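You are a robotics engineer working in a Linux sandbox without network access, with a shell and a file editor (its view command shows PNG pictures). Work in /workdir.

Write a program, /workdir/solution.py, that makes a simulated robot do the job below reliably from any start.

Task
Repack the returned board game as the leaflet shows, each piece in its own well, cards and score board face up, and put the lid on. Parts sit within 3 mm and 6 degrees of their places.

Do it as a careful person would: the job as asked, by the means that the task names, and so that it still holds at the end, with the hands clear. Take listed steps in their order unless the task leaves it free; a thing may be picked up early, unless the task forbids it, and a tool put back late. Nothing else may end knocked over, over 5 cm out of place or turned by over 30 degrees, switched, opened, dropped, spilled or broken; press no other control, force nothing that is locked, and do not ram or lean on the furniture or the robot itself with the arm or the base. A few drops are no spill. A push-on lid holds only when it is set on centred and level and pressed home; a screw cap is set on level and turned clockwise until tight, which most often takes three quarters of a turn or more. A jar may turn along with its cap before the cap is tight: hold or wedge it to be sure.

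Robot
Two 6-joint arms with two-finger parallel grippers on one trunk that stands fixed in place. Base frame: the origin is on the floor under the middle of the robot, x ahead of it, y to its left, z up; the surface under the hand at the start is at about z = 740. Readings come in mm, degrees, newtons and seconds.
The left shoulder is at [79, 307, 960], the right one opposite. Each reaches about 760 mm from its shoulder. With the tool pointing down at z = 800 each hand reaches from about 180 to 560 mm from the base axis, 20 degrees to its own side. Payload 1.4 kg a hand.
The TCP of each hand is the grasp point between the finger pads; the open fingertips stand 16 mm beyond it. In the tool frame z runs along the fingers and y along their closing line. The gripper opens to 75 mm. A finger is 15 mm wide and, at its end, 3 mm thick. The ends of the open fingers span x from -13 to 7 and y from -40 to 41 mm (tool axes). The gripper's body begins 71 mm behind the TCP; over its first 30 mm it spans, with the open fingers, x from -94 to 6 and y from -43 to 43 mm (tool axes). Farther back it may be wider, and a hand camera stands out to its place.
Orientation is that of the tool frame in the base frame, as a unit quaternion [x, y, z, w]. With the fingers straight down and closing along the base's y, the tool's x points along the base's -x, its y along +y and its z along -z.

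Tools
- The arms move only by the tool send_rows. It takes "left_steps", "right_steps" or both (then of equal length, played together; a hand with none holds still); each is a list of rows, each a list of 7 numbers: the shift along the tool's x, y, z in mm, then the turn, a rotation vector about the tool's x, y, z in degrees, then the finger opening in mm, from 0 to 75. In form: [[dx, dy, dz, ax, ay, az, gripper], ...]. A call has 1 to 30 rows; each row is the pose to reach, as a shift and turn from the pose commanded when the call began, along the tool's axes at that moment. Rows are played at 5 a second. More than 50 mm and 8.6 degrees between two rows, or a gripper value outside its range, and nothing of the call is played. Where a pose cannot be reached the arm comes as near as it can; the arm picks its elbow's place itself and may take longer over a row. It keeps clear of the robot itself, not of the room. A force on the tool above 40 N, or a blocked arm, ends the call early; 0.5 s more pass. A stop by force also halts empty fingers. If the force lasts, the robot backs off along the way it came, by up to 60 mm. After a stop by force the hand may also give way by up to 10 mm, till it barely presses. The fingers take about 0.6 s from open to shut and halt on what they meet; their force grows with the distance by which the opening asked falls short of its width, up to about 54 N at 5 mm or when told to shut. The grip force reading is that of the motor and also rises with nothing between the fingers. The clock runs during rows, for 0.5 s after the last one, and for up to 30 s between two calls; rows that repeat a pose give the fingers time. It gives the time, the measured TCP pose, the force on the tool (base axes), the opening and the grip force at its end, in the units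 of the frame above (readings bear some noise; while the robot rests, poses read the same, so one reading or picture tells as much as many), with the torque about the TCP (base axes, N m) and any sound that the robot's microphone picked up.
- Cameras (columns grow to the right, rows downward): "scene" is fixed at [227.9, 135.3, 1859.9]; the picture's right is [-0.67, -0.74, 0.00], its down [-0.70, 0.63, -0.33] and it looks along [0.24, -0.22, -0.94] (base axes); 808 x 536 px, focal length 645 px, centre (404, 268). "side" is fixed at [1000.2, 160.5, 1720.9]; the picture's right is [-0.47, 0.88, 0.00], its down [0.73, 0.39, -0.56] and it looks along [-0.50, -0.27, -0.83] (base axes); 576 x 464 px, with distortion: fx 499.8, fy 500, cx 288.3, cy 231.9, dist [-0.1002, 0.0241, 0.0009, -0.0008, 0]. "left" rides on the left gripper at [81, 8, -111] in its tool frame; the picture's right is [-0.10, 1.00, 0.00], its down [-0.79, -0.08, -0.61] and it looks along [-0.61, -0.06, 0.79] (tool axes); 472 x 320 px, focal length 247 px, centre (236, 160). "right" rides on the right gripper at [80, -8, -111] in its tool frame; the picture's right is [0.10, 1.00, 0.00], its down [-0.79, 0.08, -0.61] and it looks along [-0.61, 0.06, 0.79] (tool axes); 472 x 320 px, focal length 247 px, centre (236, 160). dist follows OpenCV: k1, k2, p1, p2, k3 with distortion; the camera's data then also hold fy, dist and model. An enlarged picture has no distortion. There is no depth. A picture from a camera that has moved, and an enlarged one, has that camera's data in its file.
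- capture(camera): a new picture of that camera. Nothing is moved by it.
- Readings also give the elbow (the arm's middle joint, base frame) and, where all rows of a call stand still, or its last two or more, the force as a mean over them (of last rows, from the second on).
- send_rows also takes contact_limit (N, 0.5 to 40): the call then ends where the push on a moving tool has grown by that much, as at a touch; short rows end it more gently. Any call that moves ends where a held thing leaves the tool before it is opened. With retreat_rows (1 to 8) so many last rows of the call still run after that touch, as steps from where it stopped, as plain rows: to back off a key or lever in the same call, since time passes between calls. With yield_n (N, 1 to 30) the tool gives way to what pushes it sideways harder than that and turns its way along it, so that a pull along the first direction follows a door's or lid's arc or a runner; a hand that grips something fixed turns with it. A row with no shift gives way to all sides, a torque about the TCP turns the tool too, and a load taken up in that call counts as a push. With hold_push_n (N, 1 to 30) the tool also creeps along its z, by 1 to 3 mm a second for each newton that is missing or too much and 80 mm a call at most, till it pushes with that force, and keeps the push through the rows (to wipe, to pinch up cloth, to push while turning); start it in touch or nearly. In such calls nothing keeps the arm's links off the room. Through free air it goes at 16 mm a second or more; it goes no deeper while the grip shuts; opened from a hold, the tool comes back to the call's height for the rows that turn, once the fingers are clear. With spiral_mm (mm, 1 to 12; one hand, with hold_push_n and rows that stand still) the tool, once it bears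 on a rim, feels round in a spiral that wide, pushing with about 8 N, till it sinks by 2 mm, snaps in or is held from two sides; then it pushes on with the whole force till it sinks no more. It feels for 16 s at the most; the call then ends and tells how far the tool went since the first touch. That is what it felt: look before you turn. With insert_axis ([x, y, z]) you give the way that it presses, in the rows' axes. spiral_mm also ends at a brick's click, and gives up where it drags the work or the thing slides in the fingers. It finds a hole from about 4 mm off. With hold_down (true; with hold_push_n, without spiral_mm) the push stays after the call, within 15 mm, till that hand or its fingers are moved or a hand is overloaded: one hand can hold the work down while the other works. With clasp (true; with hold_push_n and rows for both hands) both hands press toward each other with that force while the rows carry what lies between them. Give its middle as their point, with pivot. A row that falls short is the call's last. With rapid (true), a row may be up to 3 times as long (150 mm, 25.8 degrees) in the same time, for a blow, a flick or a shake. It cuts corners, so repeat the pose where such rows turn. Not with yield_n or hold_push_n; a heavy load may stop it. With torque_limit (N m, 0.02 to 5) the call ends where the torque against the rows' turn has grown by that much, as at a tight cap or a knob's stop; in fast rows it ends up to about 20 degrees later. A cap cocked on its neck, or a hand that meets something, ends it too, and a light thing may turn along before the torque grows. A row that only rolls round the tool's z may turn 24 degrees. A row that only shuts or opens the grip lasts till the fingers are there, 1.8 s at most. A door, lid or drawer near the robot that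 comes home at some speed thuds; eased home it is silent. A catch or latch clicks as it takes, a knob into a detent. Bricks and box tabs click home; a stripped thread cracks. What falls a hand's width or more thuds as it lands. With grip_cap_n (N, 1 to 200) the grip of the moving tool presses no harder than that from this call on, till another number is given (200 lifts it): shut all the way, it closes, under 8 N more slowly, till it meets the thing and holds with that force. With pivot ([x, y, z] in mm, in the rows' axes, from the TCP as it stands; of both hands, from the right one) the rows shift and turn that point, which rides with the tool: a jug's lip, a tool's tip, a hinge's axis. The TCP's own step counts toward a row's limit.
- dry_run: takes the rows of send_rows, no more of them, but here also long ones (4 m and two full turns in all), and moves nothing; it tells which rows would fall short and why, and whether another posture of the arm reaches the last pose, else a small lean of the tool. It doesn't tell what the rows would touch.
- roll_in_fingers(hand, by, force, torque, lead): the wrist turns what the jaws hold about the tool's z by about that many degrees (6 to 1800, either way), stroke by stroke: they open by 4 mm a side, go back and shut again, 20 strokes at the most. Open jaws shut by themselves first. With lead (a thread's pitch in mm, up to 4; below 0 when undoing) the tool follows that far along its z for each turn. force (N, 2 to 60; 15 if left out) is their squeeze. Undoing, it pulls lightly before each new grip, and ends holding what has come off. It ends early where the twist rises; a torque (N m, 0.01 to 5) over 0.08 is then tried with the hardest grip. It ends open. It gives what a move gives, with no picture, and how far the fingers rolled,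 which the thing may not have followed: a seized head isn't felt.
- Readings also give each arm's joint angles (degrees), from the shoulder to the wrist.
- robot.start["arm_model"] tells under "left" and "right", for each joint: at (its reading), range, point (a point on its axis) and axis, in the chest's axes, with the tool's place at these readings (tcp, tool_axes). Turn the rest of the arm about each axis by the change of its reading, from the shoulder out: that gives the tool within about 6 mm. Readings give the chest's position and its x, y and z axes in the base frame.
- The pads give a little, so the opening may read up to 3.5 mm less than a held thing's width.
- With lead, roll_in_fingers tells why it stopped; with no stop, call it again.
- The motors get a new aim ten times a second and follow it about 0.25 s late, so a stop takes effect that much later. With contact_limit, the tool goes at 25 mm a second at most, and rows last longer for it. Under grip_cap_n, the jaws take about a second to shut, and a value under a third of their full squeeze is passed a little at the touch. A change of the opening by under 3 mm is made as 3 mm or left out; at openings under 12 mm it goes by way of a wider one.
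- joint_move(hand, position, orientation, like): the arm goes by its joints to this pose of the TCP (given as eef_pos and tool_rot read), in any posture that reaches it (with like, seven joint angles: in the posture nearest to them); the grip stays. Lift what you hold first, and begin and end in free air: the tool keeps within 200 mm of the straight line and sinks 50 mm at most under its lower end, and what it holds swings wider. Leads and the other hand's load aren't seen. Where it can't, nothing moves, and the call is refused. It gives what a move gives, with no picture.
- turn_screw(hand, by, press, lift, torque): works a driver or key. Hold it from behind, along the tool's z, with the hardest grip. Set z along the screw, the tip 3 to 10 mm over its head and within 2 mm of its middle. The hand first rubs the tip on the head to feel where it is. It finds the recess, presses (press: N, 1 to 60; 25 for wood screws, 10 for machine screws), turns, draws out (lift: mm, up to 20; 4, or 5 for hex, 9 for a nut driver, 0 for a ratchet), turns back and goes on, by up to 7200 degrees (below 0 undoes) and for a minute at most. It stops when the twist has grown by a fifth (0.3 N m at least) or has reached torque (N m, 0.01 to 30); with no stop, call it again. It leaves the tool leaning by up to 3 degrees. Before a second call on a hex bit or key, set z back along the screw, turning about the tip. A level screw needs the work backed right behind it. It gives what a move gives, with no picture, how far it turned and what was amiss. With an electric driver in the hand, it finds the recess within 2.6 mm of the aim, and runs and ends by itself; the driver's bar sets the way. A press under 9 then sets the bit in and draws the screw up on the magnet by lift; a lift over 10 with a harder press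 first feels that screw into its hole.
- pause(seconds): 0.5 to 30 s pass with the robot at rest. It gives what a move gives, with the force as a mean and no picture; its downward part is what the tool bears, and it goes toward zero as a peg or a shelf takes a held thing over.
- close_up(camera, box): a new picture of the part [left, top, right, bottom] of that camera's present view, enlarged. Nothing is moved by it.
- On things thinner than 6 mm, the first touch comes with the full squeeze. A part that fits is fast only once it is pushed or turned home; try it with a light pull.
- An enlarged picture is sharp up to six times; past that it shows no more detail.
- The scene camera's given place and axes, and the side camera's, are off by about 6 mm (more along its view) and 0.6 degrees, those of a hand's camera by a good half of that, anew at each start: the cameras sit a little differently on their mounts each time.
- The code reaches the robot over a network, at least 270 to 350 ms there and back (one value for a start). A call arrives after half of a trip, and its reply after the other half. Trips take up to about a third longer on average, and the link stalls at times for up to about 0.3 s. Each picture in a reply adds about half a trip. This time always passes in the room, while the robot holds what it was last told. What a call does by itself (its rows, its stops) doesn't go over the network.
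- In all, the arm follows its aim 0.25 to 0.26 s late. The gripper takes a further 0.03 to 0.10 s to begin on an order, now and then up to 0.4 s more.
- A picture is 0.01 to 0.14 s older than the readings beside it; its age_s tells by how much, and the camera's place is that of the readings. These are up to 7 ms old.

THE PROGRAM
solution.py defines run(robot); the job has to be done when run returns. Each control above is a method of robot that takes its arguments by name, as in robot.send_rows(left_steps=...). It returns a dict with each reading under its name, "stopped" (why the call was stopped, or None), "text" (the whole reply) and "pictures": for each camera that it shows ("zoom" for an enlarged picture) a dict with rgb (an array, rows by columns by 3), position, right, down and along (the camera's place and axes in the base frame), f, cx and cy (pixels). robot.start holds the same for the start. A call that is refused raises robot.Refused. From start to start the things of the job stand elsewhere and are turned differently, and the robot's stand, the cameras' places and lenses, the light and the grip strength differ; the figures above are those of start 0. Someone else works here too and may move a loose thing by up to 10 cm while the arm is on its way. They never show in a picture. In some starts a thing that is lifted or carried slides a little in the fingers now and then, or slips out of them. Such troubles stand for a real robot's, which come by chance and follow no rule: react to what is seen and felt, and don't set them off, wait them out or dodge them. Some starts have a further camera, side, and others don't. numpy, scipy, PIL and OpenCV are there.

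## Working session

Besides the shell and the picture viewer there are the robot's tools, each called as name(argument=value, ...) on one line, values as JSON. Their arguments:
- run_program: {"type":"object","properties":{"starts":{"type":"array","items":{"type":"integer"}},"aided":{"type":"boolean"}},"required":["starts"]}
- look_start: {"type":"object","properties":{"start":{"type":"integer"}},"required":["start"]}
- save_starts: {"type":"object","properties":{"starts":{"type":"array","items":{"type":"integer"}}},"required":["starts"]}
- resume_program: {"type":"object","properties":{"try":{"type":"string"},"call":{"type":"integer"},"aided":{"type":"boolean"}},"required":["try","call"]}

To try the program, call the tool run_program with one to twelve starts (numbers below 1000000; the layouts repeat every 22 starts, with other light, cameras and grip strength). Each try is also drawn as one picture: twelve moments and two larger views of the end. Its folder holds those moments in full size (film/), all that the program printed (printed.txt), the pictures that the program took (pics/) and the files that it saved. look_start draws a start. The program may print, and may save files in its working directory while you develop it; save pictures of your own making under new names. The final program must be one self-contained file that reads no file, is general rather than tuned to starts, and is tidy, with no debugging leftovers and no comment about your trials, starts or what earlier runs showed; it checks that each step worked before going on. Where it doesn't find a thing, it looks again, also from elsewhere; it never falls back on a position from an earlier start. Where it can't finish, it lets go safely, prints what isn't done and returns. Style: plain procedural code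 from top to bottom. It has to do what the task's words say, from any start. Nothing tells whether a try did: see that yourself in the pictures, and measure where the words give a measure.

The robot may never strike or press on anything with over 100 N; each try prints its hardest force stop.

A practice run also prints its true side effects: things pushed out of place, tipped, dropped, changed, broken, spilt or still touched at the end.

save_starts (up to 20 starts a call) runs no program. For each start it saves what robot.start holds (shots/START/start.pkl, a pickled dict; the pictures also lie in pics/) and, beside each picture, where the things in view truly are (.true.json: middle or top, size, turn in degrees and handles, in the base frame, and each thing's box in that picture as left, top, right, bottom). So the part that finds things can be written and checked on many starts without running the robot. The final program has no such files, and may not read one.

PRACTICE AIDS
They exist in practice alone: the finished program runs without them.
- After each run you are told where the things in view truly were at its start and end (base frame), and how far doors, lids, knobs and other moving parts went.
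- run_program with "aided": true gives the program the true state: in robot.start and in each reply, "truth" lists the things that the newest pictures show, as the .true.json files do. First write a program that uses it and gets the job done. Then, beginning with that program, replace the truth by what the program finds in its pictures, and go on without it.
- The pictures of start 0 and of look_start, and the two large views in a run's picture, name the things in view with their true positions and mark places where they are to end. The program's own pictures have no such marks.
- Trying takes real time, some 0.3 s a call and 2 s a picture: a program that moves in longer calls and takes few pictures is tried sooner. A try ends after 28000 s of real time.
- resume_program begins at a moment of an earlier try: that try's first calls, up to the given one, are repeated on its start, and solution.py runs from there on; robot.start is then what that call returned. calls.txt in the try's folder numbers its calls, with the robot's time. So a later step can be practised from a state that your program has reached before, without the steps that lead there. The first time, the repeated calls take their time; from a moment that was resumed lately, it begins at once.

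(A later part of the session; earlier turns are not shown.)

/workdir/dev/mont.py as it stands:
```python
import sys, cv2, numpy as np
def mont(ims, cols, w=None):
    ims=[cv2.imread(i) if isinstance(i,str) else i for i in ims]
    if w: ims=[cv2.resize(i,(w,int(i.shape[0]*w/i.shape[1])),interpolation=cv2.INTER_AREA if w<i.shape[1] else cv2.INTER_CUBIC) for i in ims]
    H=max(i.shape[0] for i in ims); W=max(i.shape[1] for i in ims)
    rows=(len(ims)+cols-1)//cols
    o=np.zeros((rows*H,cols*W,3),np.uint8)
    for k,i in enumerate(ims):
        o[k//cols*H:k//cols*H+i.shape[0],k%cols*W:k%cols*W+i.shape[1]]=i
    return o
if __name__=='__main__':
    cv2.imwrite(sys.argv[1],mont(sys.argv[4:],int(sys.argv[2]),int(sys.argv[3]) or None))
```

View /workdir/runs/098_start255/film.png

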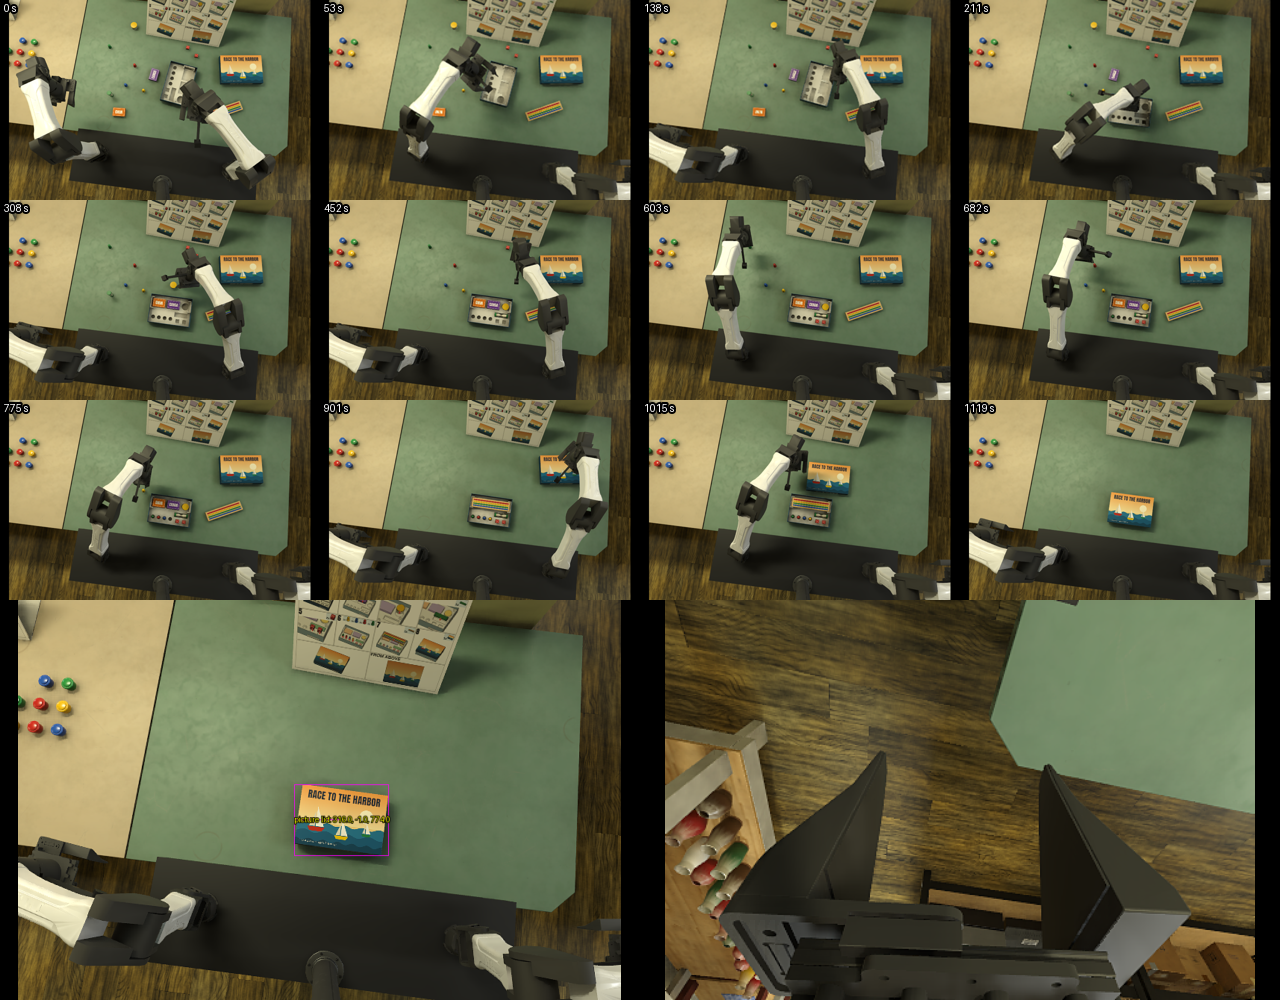

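```bash
cd /workdir && awk '$2>870' runs/098_start255/calls.txt | tr '\n' ';' | cut -c1-5000; echo; ls runs/098_start255/pics | tail -70 | tr '\n' ' '; echo; cat src/p9_box.py | grep -v '#DBG'
```

```text
531 870.7 s send_rows;532 872.0 s send_rows;533 872.3 s capture;534 872.9 s close_up;535 874.6 s send_rows;536 876.4 s send_rows;537 876.8 s capture;538 877.4 s close_up;539 879.5 s send_rows;540 881.1 s send_rows;541 883.6 s send_rows;542 883.9 s close_up;543 884.4 s close_up;544 886.0 s send_rows;545 892.3 s send_rows;546 893.3 s joint_move;547 893.6 s close_up;548 894.2 s close_up;549 900.8 s send_rows;550 901.2 s capture;551 901.7 s capture;552 904.6 s send_rows;553 905.9 s send_rows;554 906.2 s capture;555 907.0 s close_up;556 908.8 s send_rows;557 913.4 s send_rows;558 914.5 s joint_move;559 914.8 s capture;560 915.6 s close_up;561 916.4 s close_up;562 916.9 s close_up;563 921.3 s send_rows;564 921.7 s capture;565 922.2 s close_up;566 925.1 s send_rows;567 925.4 s close_up;568 927.3 s send_rows;569 928.9 s send_rows;570 932.8 s send_rows;571 934.2 s send_rows;572 936.9 s send_rows;573 937.9 s send_rows;574 941.3 s send_rows;575 942.4 s joint_move;576 942.7 s close_up;577 943.6 s close_up;578 944.2 s close_up;579 952.5 s send_rows;580 952.8 s capture;581 953.4 s close_up;582 956.2 s send_rows;583 956.5 s capture;584 958.4 s send_rows;585 961.2 s send_rows;586 962.2 s send_rows;587 963.3 s joint_move;588 964.7 s send_rows;589 971.0 s send_rows;590 972.0 s joint_move;591 972.3 s capture;592 973.1 s close_up;593 973.9 s close_up;594 974.5 s close_up;595 980.7 s send_rows;596 981.0 s capture;597 981.5 s capture;598 984.4 s send_rows;599 984.8 s capture;600 986.6 s send_rows;601 993.4 s send_rows;602 997.1 s send_rows;603 1000.1 s send_rows;604 1005.6 s send_rows;605 1006.6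 s joint_move;606 1006.9 s close_up;607 1007.9 s close_up;608 1008.5 s close_up;609 1009.0 s close_up;610 1015.0 s send_rows;611 1015.3 s capture;612 1015.8 s close_up;613 1021.1 s send_rows;614 1021.4 s capture;615 1022.0 s close_up;616 1025.2 s send_rows;617 1025.6 s close_up;618 1027.2 s send_rows;619 1029.8 s send_rows;620 1031.2 s send_rows;621 1031.5 s close_up;622 1033.2 s send_rows;623 1036.5 s send_rows;624 1036.8 s capture;625 1037.3 s capture;626 1037.8 s close_up;627 1042.3 s send_rows;628 1043.8 s send_rows;629 1044.1 s capture;630 1044.6 s capture;631 1045.1 s close_up;632 1052.4 s send_rows;633 1052.8 s capture;634 1053.2 s capture;635 1053.7 s close_up;636 1057.5 s send_rows;637 1057.8 s capture;638 1058.3 s capture;639 1058.8 s close_up;640 1061.7 s send_rows;641 1062.0 s capture;642 1062.5 s capture;643 1063.0 s close_up;644 1065.9 s send_rows;645 1066.2 s capture;646 1066.7 s capture;647 1067.2 s close_up;648 1072.5 s send_rows;649 1072.8 s capture;650 1073.3 s capture;651 1073.8 s close_up;652 1079.9 s send_rows;653 1080.2 s capture;654 1080.7 s capture;655 1081.2 s close_up;656 1084.5 s send_rows;657 1084.8 s capture;658 1085.3 s capture;659 1085.8 s close_up;660 1088.3 s send_rows;661 1093.0 s send_rows;662 1096.8 s send_rows;663 1097.8 s joint_move;664 1100.7 s send_rows;665 1101.0 s close_up;666 1104.3 s send_rows;667 1107.3 s send_rows;668 1110.8 s send_rows;669 1111.1 s close_up;670 1116.9 s send_rows;671 1117.9 s joint_move;672 1118.2 s close_up;

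656_zoom.json 656_zoom.png 658_scene.json 658_scene.png 659_zoom.json 659_zoom.png 661_zoom.json 661_zoom.png 665_zoom.json 665_zoom.png 668_left.json 668_left.png 669_right.json 669_right.png 670_zoom.json 670_zoom.png 673_left.json 673_left.png 674_right.json 674_right.png 675_zoom.json 675_zoom.png 677_left.json 677_left.png 678_right.json 678_right.png 679_zoom.json 679_zoom.png 681_left.json 681_left.png 682_right.json 682_right.png 683_zoom.json 683_zoom.png 685_left.json 685_left.png 686_right.json 686_right.png 687_zoom.json 687_zoom.png 689_left.json 689_left.png 690_right.json 690_right.png 691_zoom.json 691_zoom.png 693_left.json 693_left.png 694_right.json 694_right.png 695_zoom.json 695_zoom.png 698_left.json 698_left.png 699_right.json 699_right.png 700_zoom.json 700_zoom.png 702_left.json 702_left.png 703_right.json 703_right.png 704_zoom.json 704_zoom.png 710_zoom.json 710_zoom.png 714_zoom.json 714_zoom.png 717_zoom.json 717_zoom.png 


# ---------------------------------------------------------------- pulling the box within reach

WORK_PLACES = [(x, y) for x in (310, 340) for y in (0, 40, -40, 80, -80)]


def work_yaw(w):
    """The box is to stand across the robot's front, that way round which is nearer to how the lid lies."""
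    if w.work_yaw is None:
        w.work_yaw = np.copysign(90 * DEG, yaw_of(pose_of(w, w.lid)))
    return w.work_yaw


def box_is_placed(w):
    pose, slack = pose_of(w, w.box), 25 if any(piece.packed for piece in w.pieces) else 10
    return (abs(pose[0, 3] - 325) < 15 + slack and abs(pose[1, 3]) < 80 + slack
            and abs(wrapped(yaw_of(pose) - work_yaw(w))) < 0.6 * slack * DEG)


def box_ways(w):
    """Ways of the box to a work place, each with its cost and the pieces that stand in it."""
    start = pose_of(w, w.box)
    spin = wrapped(work_yaw(w) - yaw_of(start))
    fixed = solids_of(w, [w.lid]) + [w.leaflet]
    options = []
    for spin in [spin] + [spin - np.copysign(2 * np.pi, spin)] * int(abs(spin) > 110 * DEG):
        for x, y in WORK_PLACES:
            for timing in TIMINGS:
                way = ground_way(start, np.array([x, y]), spin, timing)
                blockers = [piece for piece in w.pieces
                            if not piece.packed and is_hit(w.box, way, solids_of(w, [piece]), 13)]
                cost = 3 * len(blockers) + 20 * is_hit(w.box, way, fixed, 8) + abs(spin) / 2
                options.append((cost + (x - 310) / 30 + (y / 60) ** 2 + 0.1 * TIMINGS.index(timing), way, blockers))
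    return possible(options)


def place_box(w):
    """Takes the box one step towards a place that both hands reach well."""
    for _, way, blockers in box_ways(w)[:25]:
        if blockers:
            swept = [(raised(pose, 20), w.box.size / 2 + 8) for pose in way[::-5]]
            for piece in blockers:
                if set_aside(w, piece, ways_in(w, piece, way[-1]), swept):
                    return
            return make_room(w, blockers[0], swept)
        if drag(w, w.box, [way], ([grip for grip, _ in w.box.grips], 20, 0)):
            return
    make_room(w, w.box)


# ---------------------------------------------------------------- the lid

SQUEEZE, HOOK_DEPTH, COCK_X, COCK_Y = 15.0, 13.0, 17.0, 19.0
BEND = np.array([0.3, 0.1, 0.1, 0.4, 1.2, 0.6]) * DEG
LID_HALF_HEIGHT, LID_GYRATION = LID_SIZE[2] / 2, 125.0
LID_TIMINGS = TIMINGS[:2] + [((0.4, 1), (0, 0.6), (0, 1))]


def clasp_tip(hand):
    """The outer edge of the inner fingertip, with which a wide open hand bears on the lid's side."""
    return np.array([1, -40.4 * HANDS[hand], 16])


def clasp_grip(w, hand, tilt, gap):
    """The tool's pose in the lid's frame, with its fingertip a gap away from the lid's side."""
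    side = HANDS[hand]
    return (turn(Z, 90 * DEG - work_yaw(w)) @ shift(side * (LID_SIZE[0] / 2 + gap), 0, 8) @ turn(Y, 10 * DEG * side)
            @ turn(Z, -90 * DEG) @ turn(Y, -tilt * DEG) @ DOWN @ shift(*-clasp_tip(hand)))


def clasp_plan(w, lid):
    """The cost of lifting the lid from a pose onto the box between both hands, and each hand's tilt."""
    seat = pose_of(w, w.box) @ w.lid.seat
    poses = np.array([lid, raised(lid, 90), raised(seat, 70), seat])
    total, tilts, solids = 0, {}, solids_of(w, [w.box]) + [w.leaflet]
    for hand in HANDS:
        options = []
        for tilt in (12, 0, 22):
            tools = np.concatenate([poses @ clasp_grip(w, hand, tilt, gap) for gap in (18, -SQUEEZE)])
            cost = strain(w, hand, tools).max() + 0.02 * abs(tilt - 12)
            if np.isfinite(cost) and clearance(tools[:2], hand_points(75), solids).min() > 8:
                options.append((cost, tilt))
        cost, tilts[hand] = min(options, default=(np.inf, 0))
        total += cost
    return total, tilts


def shove_lid(w, spin):
    """Turns the lid by shoving a side near its end with the shut fingers, and tells whether it could."""
    start, options = pose_of(w, w.lid), []
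    fingers = np.array([pose @ shift(z=-6)
                        for pose, _ in grips(0, [(yaw, 0) for yaw in range(0, 360, 20)], (0, 20, 35, 50))])
    for quarter, most in product(range(4), (40 * DEG, 22 * DEG)):
        side, (depth, length) = turn(Z, quarter * 90 * DEG), np.roll(LID_SIZE[:2] / 2, quarter)
        lever, angle = -np.sign(spin) * (length - 16), np.clip(spin, -most, most)
        pivot = start @ side @ shift(y=-LID_GYRATION ** 2 / lever)
        way = pivot @ turn(Z, np.linspace(0, angle + np.copysign(2 * DEG, spin), 50)) @ inv(pivot) @ start
        tools = side @ shift(-depth - 10, lever) @ fingers
        tools = tools[clearance(tools, hand_points(0), [(np.eye(4), LID_SIZE / 2)]) > 3]
        x, y = way[-1][:2, 3]
        if 330 < x < max(660, start[0, 3]) and abs(y) < 520 and not is_hit(w.lid, way, obstacles(w, [w.lid])[1:], 25):
            options.append((np.hypot(x - 500, y / 2) / 100 + 6 * abs(spin - angle), way, tools))
    return any(drag(w, w.lid, [way], (tools, 0, 0)) for _, way, tools in possible(options))


def bring_lid(w):
    """Takes the lid one step towards a place where both hands can lift it, even if it ends a little askew.

    If it has to turn much and there is no room for that, it is first pulled into the open.
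    """
    start = pose_of(w, w.lid)
    spin = wrapped(work_yaw(w) - yaw_of(start))
    if abs(spin) < 12 * DEG:
        places = [(sum(min(clasp_plan(w, on_table(x + 10, y, work_yaw(w) + askew * DEG) @ w.lid.rests[0])[0], 5)
                       for askew in (-7, 7)), (x, y)) for x, y in product(range(340, 581, 30), range(-260, 261, 40))]
    elif shove_lid(w, spin):
        return
    else:
        places = [(np.hypot(x - 490, abs(y) - 350) / 100, (x, y))
                  for x, y in product(range(430, 581, 30), range(-420, 421, 70))]
    places = possible((cost + norm(place - start[:2, 3]) / 500, np.array(place)) for cost, place in places
                      if cost < 10 and norm(place - start[:2, 3]) > 50)
    ways = (ground_way(start, place, spin * (abs(spin) < 12 * DEG), timing)
            for _, place in places for timing in LID_TIMINGS)
    ways = list(islice((way for way in ways if not is_hit(w.lid, way, obstacles(w, [w.lid])[1:], 16)), 12))
    if not (drag(w, w.lid, ways, (top_grips(w.lid), 75, PUSH)) or drag_nearer(w, w.lid)):
        raise Trouble("no hand can pull the lid within reach")


def pair_pose(w):
    """A frame between the two fingertips that clasp the lid."""
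    left, right = (tool_pose(w, hand) @ shift(*clasp_tip(hand)) for hand in HANDS)
    across = (left - right)[:3, 3]
    ahead = np.cross(across, (left + right)[:3, 2])
    axes = np.stack([across, ahead, np.cross(across, ahead)], 1)
    pose = shift(*(left + right)[:3, 3] / 2)
    pose[:3, :3] = axes / norm(axes, axis=0)
    return pose


def move_lid(w, goals, pace):
    """Carries the clasped lid through poses."""
    start, held = pose_of(w, w.lid), inv(pair_pose(w)) @ pose_of(w, w.lid)
    way = [start]
    for goal in goals:
        way += between(way[-1], goal, pace, pace / 2)
    lead(w, {hand: [pose @ inv(start) @ tool_pose(w, hand) for pose in way[1:]] for hand in HANDS}, 2, True)
    suppose(w, w.lid, pair_pose(w) @ held, spread(1 + 0.02 * pace * len(way), 0.5 + 0.04 * len(way)))
    for hand in HANDS:
        at = w.index[hand + " bend"]
        w.cov[at, at] += np.diag((BEND / 3) ** 2)


def see_lid(w):
    """Looks with all cameras at the box and the clasped lid, which may have swung between the fingertips.

    One picture alone may mislead, so they are weighed in that order in which they agree best.
    """
    views = [take_view(w, hand) for hand in HANDS] + [view_of(w, "scene", w.lid, 15)]
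    swings = pose_of(w, w.lid) @ shift(z=8) @ turn(X, np.array([0, -5, 5, -11, 11]) * DEG) @ shift(z=-8)
    loosen(w, w.lid, spread(0, (0, 2, 0)))
    cov, values, results = w.cov, w.value, []
    for k, pose in enumerate(swings):
        for first in range(3):
            w.cov, w.value = cov.copy(), dict(values, lid=pose)
            order = views[first:] + views[:first]
            shares = np.array([fit(w, view, w.lid, reach=5, need=0.3, surprise=7) for view in order])
            results.append((0.1 * bool(k) - shares.sum(), shares, w.cov, w.value))
        if cheapest(*results)[0] < -2.1:
            break
    _, shares, w.cov, w.value = cheapest(*results)
    if np.sum(shares >= 0.3) < 2:
        raise Trouble("the lid is not where it should be")
    for view in views:
        fit(w, view, w.box, reach=3, need=0.6, surprise=5)


def clasp_lid(w, tilts):
    for hand in HANDS:
        w.arms[hand].opening = 75.0
        rise(w, hand)
        travel(w, hand, raised(pose_of(w, w.lid) @ clasp_grip(w, hand, tilts[hand], 18), 75))
        locate(w, hand, w.lid)
    for hand in HANDS:
        tip = shift(*clasp_tip(hand))
        for gap, height in ((14, 12), (6, 0)):
            goal = raised(pose_of(w, w.lid) @ clasp_grip(w, hand, tilts[hand], gap), height)
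            close_in(w, hand, tip, goal @ tip, 1.5, 1, pace=8)
            if height:
                see(w, hand, w.lid)
    lead(w, {hand: [pose_of(w, w.lid) @ clasp_grip(w, hand, tilts[hand], gap) for gap in np.linspace(5, -SQUEEZE, 10)]
             for hand in HANDS}, 2)
    w.clasped = True
    for hand in HANDS:
        forget(w, hand + " bend", BEND)
    loosen(w, w.lid, flat_spread(3, 1))
    see_lid(w)


def unclasp_lid(w):
    """Moves the hands apart and up."""
    outward = pair_pose(w)[:3, 0]
    w.clasped = False
    for hand in HANDS:
        forget(w, hand + " bend")
        w.value[hand + " bend"][:] = 0
    for move in (lambda side: shift(*outward * side * 14), lambda side: shift(z=70)):
        lead(w, {hand: between(tool_pose(w, hand), move(side) @ tool_pose(w, hand), 4, 2)
                 for hand, side in HANDS.items()})


def cocked(w, aside, depth, rises):
    """The lid's pose with its near left corner lowest: aside from the box's corner along x and y,
    a depth below the rim, and with the next corners along x and y higher by the rises."""
    corner = np.sign(pose_of(w, w.box)[:2, :2].T @ (-1, 1))
    inside, outside = corner * (LID_SIZE[:2] / 2 - WALL), corner * (np.array([BOX_X, BOX_Y]) + aside)
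    tilt = turn(Y, rises[0] / 2 / inside[0]) @ turn(X, -rises[1] / 2 / inside[1])
    return pose_of(w, w.box) @ shift(*outside, BOX_TOP - depth) @ tilt @ shift(*-inside, LID_HALF_HEIGHT)


def hook_lid_on(w, gap):
    """Hooks one corner of the lid over the box. Then draws it against the left wall and lowers its right end,
    and draws it against the near wall and lowers its far side."""
    for depth, pace in ((-20, 8), (-6, 2), (3, 2), (HOOK_DEPTH, 2)):
        see_lid(w)
        move_lid(w, [cocked(w, gap, depth, (COCK_X, COCK_Y))], pace)
    for steps in ([((-2, gap), (COCK_X, COCK_Y)), ((-3.5, gap), (0, COCK_Y))],
                  [((1, -2), (0, COCK_Y)), ((1, -4), (0, 0))]):
        see_lid(w)
        loosen(w, w.box, flat_spread(4, 1))
        move_lid(w, [cocked(w, aside, HOOK_DEPTH, rises) for aside, rises in steps], 1)
    for _ in range(3):
        see_lid(w)
        height, lean = lid_height(w)
        if height < 5 or height + 100 * lean > LID_SIZE[2] - WALL - 2:
            break
        lid = pose_of(w, w.lid)
        move_lid(w, [on_table(*lid[:2, 3], yaw_of(lid)) @ raised(w.lid.seat, max(height - 12, 1))], 2)
    if height >= 15:
        raise Trouble("the lid does not go over the box")


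def lid_height(w):
    """How high the lid is above its seat, and how far it leans."""
    lid = pose_of(w, w.lid)
    return lid[2, 3] - TABLE - w.lid.seat[2, 3], np.arccos(min(lid[2, 2], 1))


def lift_lid_on(w, tilts):
    """Lifts the lid between both hands and sets it on the box; if it does not go on, it is laid down again."""
    for hand in HANDS:
        park(w, hand)
    see(w, "scene", w.box, 20)
    clasp_lid(w, tilts)
    lying = pose_of(w, w.lid)
    lifted = raised(lying, TABLE + CARRY_HEIGHT + 10 + LID_HALF_HEIGHT - lying[2, 3])
    try:
        for _ in range(2):
            move_lid(w, [lifted], 6)
        hook_lid_on(w, 3 + w.lid.tries / 3)
    except Trouble:
        move_lid(w, [raised(pose_of(w, w.lid), lifted[2, 3] - pose_of(w, w.lid)[2, 3]), lifted, raised(lying, 12)], 6)
        move_lid(w, [raised(lying, -2)], 2)
        raise
    unclasp_lid(w)
    suppose(w, w.lid, pose_of(w, w.lid), spread((1, 1, 5), 1.5))


def press_lid(w):
    """Presses the lid home with two fingertips, and looks whether it is."""
    lid = pose_of(w, w.lid)
    ways = approach(lid @ np.array(top_grips(w.lid)), REACH_IN)
    _, k, hand = min((*best_way(w, hand, ways, 75, [(obstacles(w, w.things), 3, 18)]), hand) for hand in HANDS)
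    grip = top_grips(w.lid)[k]
    take_over(w, hand)
    travel(w, hand, approach(lid @ grip, REACH_IN)[-1])
    see(w, hand, w.lid)
    lid = pose_of(w, w.lid)
    home = on_table(*lid[:2, 3], yaw_of(lid)) @ w.lid.seat
    close_in(w, hand, np.eye(4), raised(lid @ grip, 2), 2, 2, pace=8)
    tool = tool_pose(w, hand)
    lead(w, {hand: between(tool, raised(home @ grip, -10), 2, 2)}, 4)
    slide(w, hand, approach(tool, REACH_IN)[-1], 8)
    suppose(w, w.lid, home, spread((2, 2, 4), 1.5))
    see(w, hand, w.lid)
    park(w, hand)
    see(w, "scene", w.lid, 20)
    height, lean = lid_height(w)
    w.lid.packed = abs(height) < 2.5 and lean < 1.2 * DEG


def check_board(w):
    """Looks from above, with the hands out of the way, whether the score board lies within its fence."""
    board = w.pieces[-1]
    for hand in HANDS:
        park(w, hand)
    see(w, "scene", w.box, 20)
    seat = pose_of(w, board)
    suppose(w, board, seat, spread((1.5, 1.5, 3), 1))
    seen = fit_lengthwise(w, view_of(w, "scene", board, 20), board)
    if not seen or norm((pose_of(w, board) - seat)[:2, 3]) > 2.8:
        # At first a hand takes a closer look; if the doubt comes back, the board is set in anew.
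        board.packed, board.found = False, seen and board.failures > 0
        raise Trouble("the score board does not lie within its fence")


def close_box(w):
    """Takes the lid one step towards its place on the box."""
    if is_in_box(w, pose_of(w, w.lid)) and lid_height(w)[0] < 15:
        return press_lid(w)
    if not is_in_box(w, pose_of(w, w.lid)):
        check_board(w)
    cost, tilts = clasp_plan(w, pose_of(w, w.lid))
    if cost > 1 + w.lid.tries / 2:
        return bring_lid(w)
    lift_lid_on(w, tilts)
    press_lid(w)
```

```bash
cd /workdir && cp solution.py dev/final_098.py && cat dev/fake.py && grep -v '#DBG' src/p7_plan.py
```

```text
"""planning-only test: things are teleported"""
import sys,pickle,time; sys.path[:0]=['/workdir','/workdir/dev']
from solution import *
import solution as S, lay
from mont import mont
S._D.save=False
class Fake:
    def __init__(s,st): s.start=st
def world(s,rng=None):
    st=pickle.load(open(f'/workdir/shots/{s%22}/start.pkl','rb')); w=new_world(Fake(st)); L=list(lay.LAY[s%22]); w.leaflet=pickle.load(open('/workdir/dev/leaflets.pkl','rb'))[s%22]
    for t in w.things:
        key=t.name.split()[-1]; x=[x for x in L if x['name'].endswith(key)][0]; L.remove(x)
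        j=np.random.default_rng(s*99+len(L)).uniform(-1,1,3)*(7,7,3)*(s>=22); suppose(w,t,on_table(*(x['centre'][:2]+j[:2]),(x['yaw']+j[2])*DEG)@t.rests[0],flat_spread(1,1))
    return w
log=[]
def tilt(T): return '%+d'%(np.degrees(np.arcsin(-T[2,0])))
def pick_up(w,h,p,g):
    c,P=way_to_thing(w,h,p,pose_of(w,p),g); log.append('%s:%s%s'%(p.name[:3],h[0],tilt(P@g[0]))); p.g=g
def put_down(w,p,P): log.append('>'+'^'*int(round(tipping(p,P,pose_of(w,p))/1.57))); suppose(w,p,P,flat_spread(1,1))
def insert(w,p): p.packed=True; follow_box(w)
S.see_held=S.inspect=S.check_board=lambda *a:0
def drag_box(w,way,h,g): log.append('DRAG%s%d'%(h[0],len(way))); suppose(w,w.box,way[-1],flat_spread(1,1))
def lift_lid_on(w,t): log.append('LID %.1f %s'%(clasp_plan(w,pose_of(w,w.lid))[0],list(t.values()))); w.lid.packed=True
class Pulled(Exception): pass
_dp=S.dragging_plan
def dp(w,t,way,g,s=0):
    r=_dp(w,t,way,g,s)
    if r: suppose(w,t,way[r[2]-1],flat_spread(1,1)); follow_box(w); log.append('DRAG-%s-%s%d%s'%(t.name[:5] if g[1] or g[2] else 'shove',r[0][0],r[2],'s'*bool(s))+('(%d,%d,%d)'%(*way[r[2]-1][:2,3],yaw_of(way[r[2]-1])/DEG) if t is w.lid else '')); raise Pulled
    return r
S.pick_up,S.put_down,S.insert,S.lift_lid_on,S.press_lid,S.dragging_plan=pick_up,put_down,insert,lift_lid_on,(lambda w:0),dp
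if __name__=='__main__':
  for s in map(int,sys.argv[1:]):
    w=world(s); log.clear(); t0=time.time()
    try:
        for k in range(40):
            try: next_step(w)
            except Pulled: pass
            if w.lid.packed: break
        else: log.append('LOOP')
    except Trouble as e: log.append('TROUBLE '+str(e))
    print(s,'%.0fs'%(time.time()-t0),pose_of(w,w.box)[:2,3].round(),' '.join(log).replace(' >','>')[:420],flush=True)


# ---------------------------------------------------------------- planning grips

REACH_IN = np.array([0.0, 12, 30, 52, 75])
OPEN_TO_GRIP, OPEN_TO_RELEASE = 14.0, 6.0
SPOTS = np.array([(x, y) for x in range(250, 540, 40) for y in range(-400, 401, 40)], float)
# By how many degrees a piece may lean when it is let go on the mat.
LEANS, LEANS_AT_NEED = (0, -8, 8, -15, 15), (0, -8, 8, -15, 15, -25, 25, -40, 40)


def approach(tools, distances, upright=False):
    """For each tool pose, poses on the way to it: from straight above, or else half along the fingers."""
    back = np.array([0, 0, 1.0]) - (0 if upright else 1) * tools[..., :3, 2]
    ways = np.repeat(tools[..., None, :, :], len(distances), -3)
    ways[..., :3, 3] += (back / norm(back, axis=-1, keepdims=True))[..., None, :] * np.array(distances)[:, None]
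    return ways


def best_way(w, hand, ways, opening, limits, extra=0.0, slack=0.0):
    """The least cost among ways of the tool, and that way's index.

    Each limit gives solids, the least gap that the hand must keep from them, and a gap that is ample.
    A plan that is under way is given some mm of slack.
    """
    costs = strain(w, hand, ways, slack).max(1) + 2 * (1 + ways[:, 0, 2, 2]) + extra
    balls, best = hand_points(min(opening, 75)), (np.inf, 0)
    for k in np.argsort(costs):
        cost = costs[k]
        for solids, least, ample in limits:
            if cost < best[0]:
                gap = clearance(ways[k], balls, solids).min()
                cost += 2 * ramp(gap, ample, least) ** 2 if gap > least - slack else np.inf
        best = min(best, (cost, k))
    return best


def box_limits(w, box, but):
    """The limits for a hand that reaches into the box: the insert, the walls, and the pieces in their wells."""
    packed = [(box @ piece.seat, piece.size / 2) for piece in w.pieces if piece.packed and piece is not but]
    middle, half = w.box.solids[0]
    return [([(box @ shift(*middle), half)] + packed, 0.5, 1),
            ([(box @ shift(*middle), half) for middle, half in box_walls(12)], 1, 5)]


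def opening_for(w, pose, grip):
    return min(grip[1] + (OPEN_TO_RELEASE + 1 if is_in_box(w, pose) else OPEN_TO_GRIP), 75)


def way_to_thing(w, hand, thing, pose, grip, like=None, slack=0.0):
    """The cost of a grip on a thing at rest at a pose, and the best way round to take it."""
    poses = pose @ thing.turns
    tools = poses @ grip[0]
    limits = [([TABLE_SOLID, (pose, thing.size / 2 - 1)], 1, 1.1), (obstacles(w, [thing])[1:], 3, 18)]
    extra = 0 if like is None else np.nan_to_num(norm(true_joints(w, hand, tools) - like, axis=1))
    if is_in_box(w, pose):
        limits = [limits[0], (limits[1][0], 1, 1.1), *box_limits(w, pose_of(w, w.box), thing)]
    else:
        # The camera should not have to look through the box.
        shell = raised(pose_of(w, w.box), BOX_TOP / 2), w.box.size / 2 + 5
        extra = extra + 5 * blocked((tools @ w.value[hand])[:, :3, 3], pose[:3, 3], [shell])
    slack = max(slack, min(thing.failures / 2, SLACK - 0.5))
    cost, k = best_way(w, hand, approach(tools, REACH_IN), opening_for(w, pose, grip), limits, extra, slack)
    return cost, poses[k]


def way_to_rest(w, hand, piece, place, grip, leans=LEANS, slack=0.0):
    """The cost of putting a piece down at a place with a grip, its pose there, and the tool's."""
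    best = (np.inf, place, None)
    for lean in leans:
        if abs(lean) / 4 < best[0]:
            leaning = grip[0] @ shift(*PAD) @ turn(Y, lean * DEG) @ shift(*-PAD)
            cost, pose = way_to_thing(w, hand, piece, place, (leaning, grip[1]), slack=slack)
            lift = TABLE - extent(piece, pose @ leaning @ inv(grip[0]))[0][2]
            best = cheapest(best, (cost + abs(lean) / 4, pose, raised(pose @ leaning, lift)))
    return best


def way_to_seat(w, hand, piece, grip, box, slack=0.0):
    """The cost of putting a piece into a box with a grip, and the pose in the box at which to let it go."""
    seats, opening = piece.seat @ piece.turns, grip[1] + OPEN_TO_RELEASE
    balls, depth = hand_points(opening), piece.rim - extent(piece, piece.seat)[0][2]
    # The fingertips stay above the insert, the nearer to it the shallower the well is.
    lowest = (carry(seats @ grip[0], balls[:, :3])[..., 2] - balls[:, 3]).min(1)
    drops = np.maximum(0, INSERT_TOP + np.clip(depth / 8, 1.2, 2) - lowest)
    seats[:, 2, 3] += drops
    tools = box @ seats @ grip[0]
    upright = -tools[:, 2, 2]
    fits = (upright > np.cos((26 + 4 * slack) * DEG)) & (depth - drops > 4 - slack / 1.25)
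    # The camera should see the piece over the box's wall.
    corners, eyes = carry(seats, block(*piece.size)) + (0, 0, 10), (seats @ grip[0] @ w.value[hand])[:, None, :3, 3]
    crossings = corners + (eyes - corners) * np.maximum(BOX_TOP - corners[..., 2:], 0) / (eyes - corners)[..., 2:]
    hidden = (np.abs(crossings[..., :2]) > (BOX_X - WALL, BOX_Y - WALL)).any(-1).mean(-1)
    extra = np.where(fits, 12 * (1 - upright) + 3 * hidden, np.inf)
    limits = box_limits(w, box, piece)
    if norm((box - pose_of(w, w.box))[:3]) < 5:
        limits.append((obstacles(w, [other for other in w.pieces if other.packed] + [piece, w.box]), 3, 18))
    cost, k = best_way(w, hand, approach(tools, REACH_IN[:4], True), opening, limits, extra, slack)
    return cost, seats[k]


def possible(options):
    """The options that can be done, cheapest first; each begins with its cost."""
    return sorted((option for option in options if np.isfinite(option[0])), key=lambda option: option[0])


def cheapest(*options):
    return min(options, key=lambda option: option[0])


def grips_on(w, piece):
    """The grips on a piece, with what they cost; in the box also those by the very fingertips.

    After failures the costs are shuffled, so that another grip gets its turn.
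    """
    backs = (0, 3, 5.5) if is_in_box(w, pose_of(w, piece)) else (0,)
    chance = np.random.default_rng(piece.failures)
    return [(back / 3 + chance.uniform(0, np.clip(piece.failures - 1, 0, 2)), (pose @ shift(z=-back), width))
            for back in backs for pose, width in piece.grips]


def ways_in(w, piece, box):
    return possible((cost + way_to_seat(w, hand, piece, grip, box)[0], hand, grip)
                    for hand in HANDS for cost, grip in grips_on(w, piece))


def direct_plan(w, piece, pose, entries):
    """The cost, the hand and the grip with which a piece best goes from a pose into its well."""
    best = (np.inf, None, None)
    for cost, hand, grip in entries:
        if cost < best[0]:
            best = cheapest(best, (cost + way_to_thing(w, hand, piece, pose, grip)[0], hand, grip))
    return best


def free_spots(w, thing, keep_clear=()):
    """Places on the mat with room for a thing, each with a cost that grows as the room shrinks."""
    points = np.c_[SPOTS, np.full(len(SPOTS), TABLE + 8)]
    solids = obstacles(w, [thing])[1:] + list(keep_clear)
    room = np.min([gaps(points, solid) for solid in solids], 0) - thing.size.max() / 2
    cost = np.where(room > 18, 2 * ramp(room, 70, 18) ** 2, np.inf)
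    cost += norm(SPOTS - pose_of(w, thing)[:2, 3], axis=1) / 600
    return possible(zip(cost, SPOTS))


def can_rest(piece, rest, grip, leans=LEANS):
    """Whether a grip leaves the hand above the mat when the piece rests in a certain way."""
    return -(rest @ piece.turns @ grip[0])[:, 2, 2].min() > np.cos((60 + max(leans)) * DEG)


def resting_plans(w, piece, hand, grip, rest, taker, keep_clear=(), leans=LEANS):
    """The costs and poses of the best few places where a hand could put a piece down for the hand that takes it."""
    if not can_rest(piece, rest, grip, leans):
        return []
    spots = [(cost + max(abs(norm(spot - shoulder(either)[:2]) - 360) for either in (hand, taker)) / 120, spot)
             for cost, spot in free_spots(w, piece, keep_clear)]
    return possible((cost + way[0], way[1]) for cost, spot in possible(spots)[:6]
                    for pose in lying_ways(piece, rest, spot, 0.5 * piece.size.max(), 45 * DEG)
                    for way in [way_to_rest(w, hand, piece, pose, grip, leans)])


def staging_plan(w, piece, entries, keep_clear=()):
    """The cost, the hand, the grip and the pose for setting a piece down where it is easily put into its well."""
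    pose = pose_of(w, piece)
    picks = possible((cost + way_to_thing(w, hand, piece, pose, grip)[0], hand, grip)
                     for hand in HANDS for cost, grip in grips_on(w, piece))
    best = (np.inf, None, None, None)
    rests = possible((12 * round(tipping(piece, rest, piece.seat) / (90 * DEG)), rest) for rest in piece.rests)
    for wrong_way, rest in rests:
        # A piece that is to rest the wrong way up has to be taken next by a grip that can turn it over.
        turning = [(0, hand, grip) for hand in HANDS for grip in piece.grips
                   if any(cost < wrong_way and can_rest(piece, better, grip) for cost, better in rests)]
        onward, count = (turning, None) if wrong_way else (entries, 10)
        for first, hand, grip in picks:
            if first + wrong_way >= best[0]:
                break
            taker = cheapest((np.inf, hand), *((cost + 2 * (other != hand), other) for cost, other, _ in onward))[1]
            for second, place in (plan for taker in dict.fromkeys((taker, hand))
                                  for plan in resting_plans(w, piece, hand, grip, rest, taker, keep_clear)[:count]):
                if first + second + wrong_way < best[0]:
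                    third = wrong_way + min(direct_plan(w, piece, place, onward)[0], 8)
                    best = cheapest(best, (first + second + third, hand, grip, place))
    return best
```

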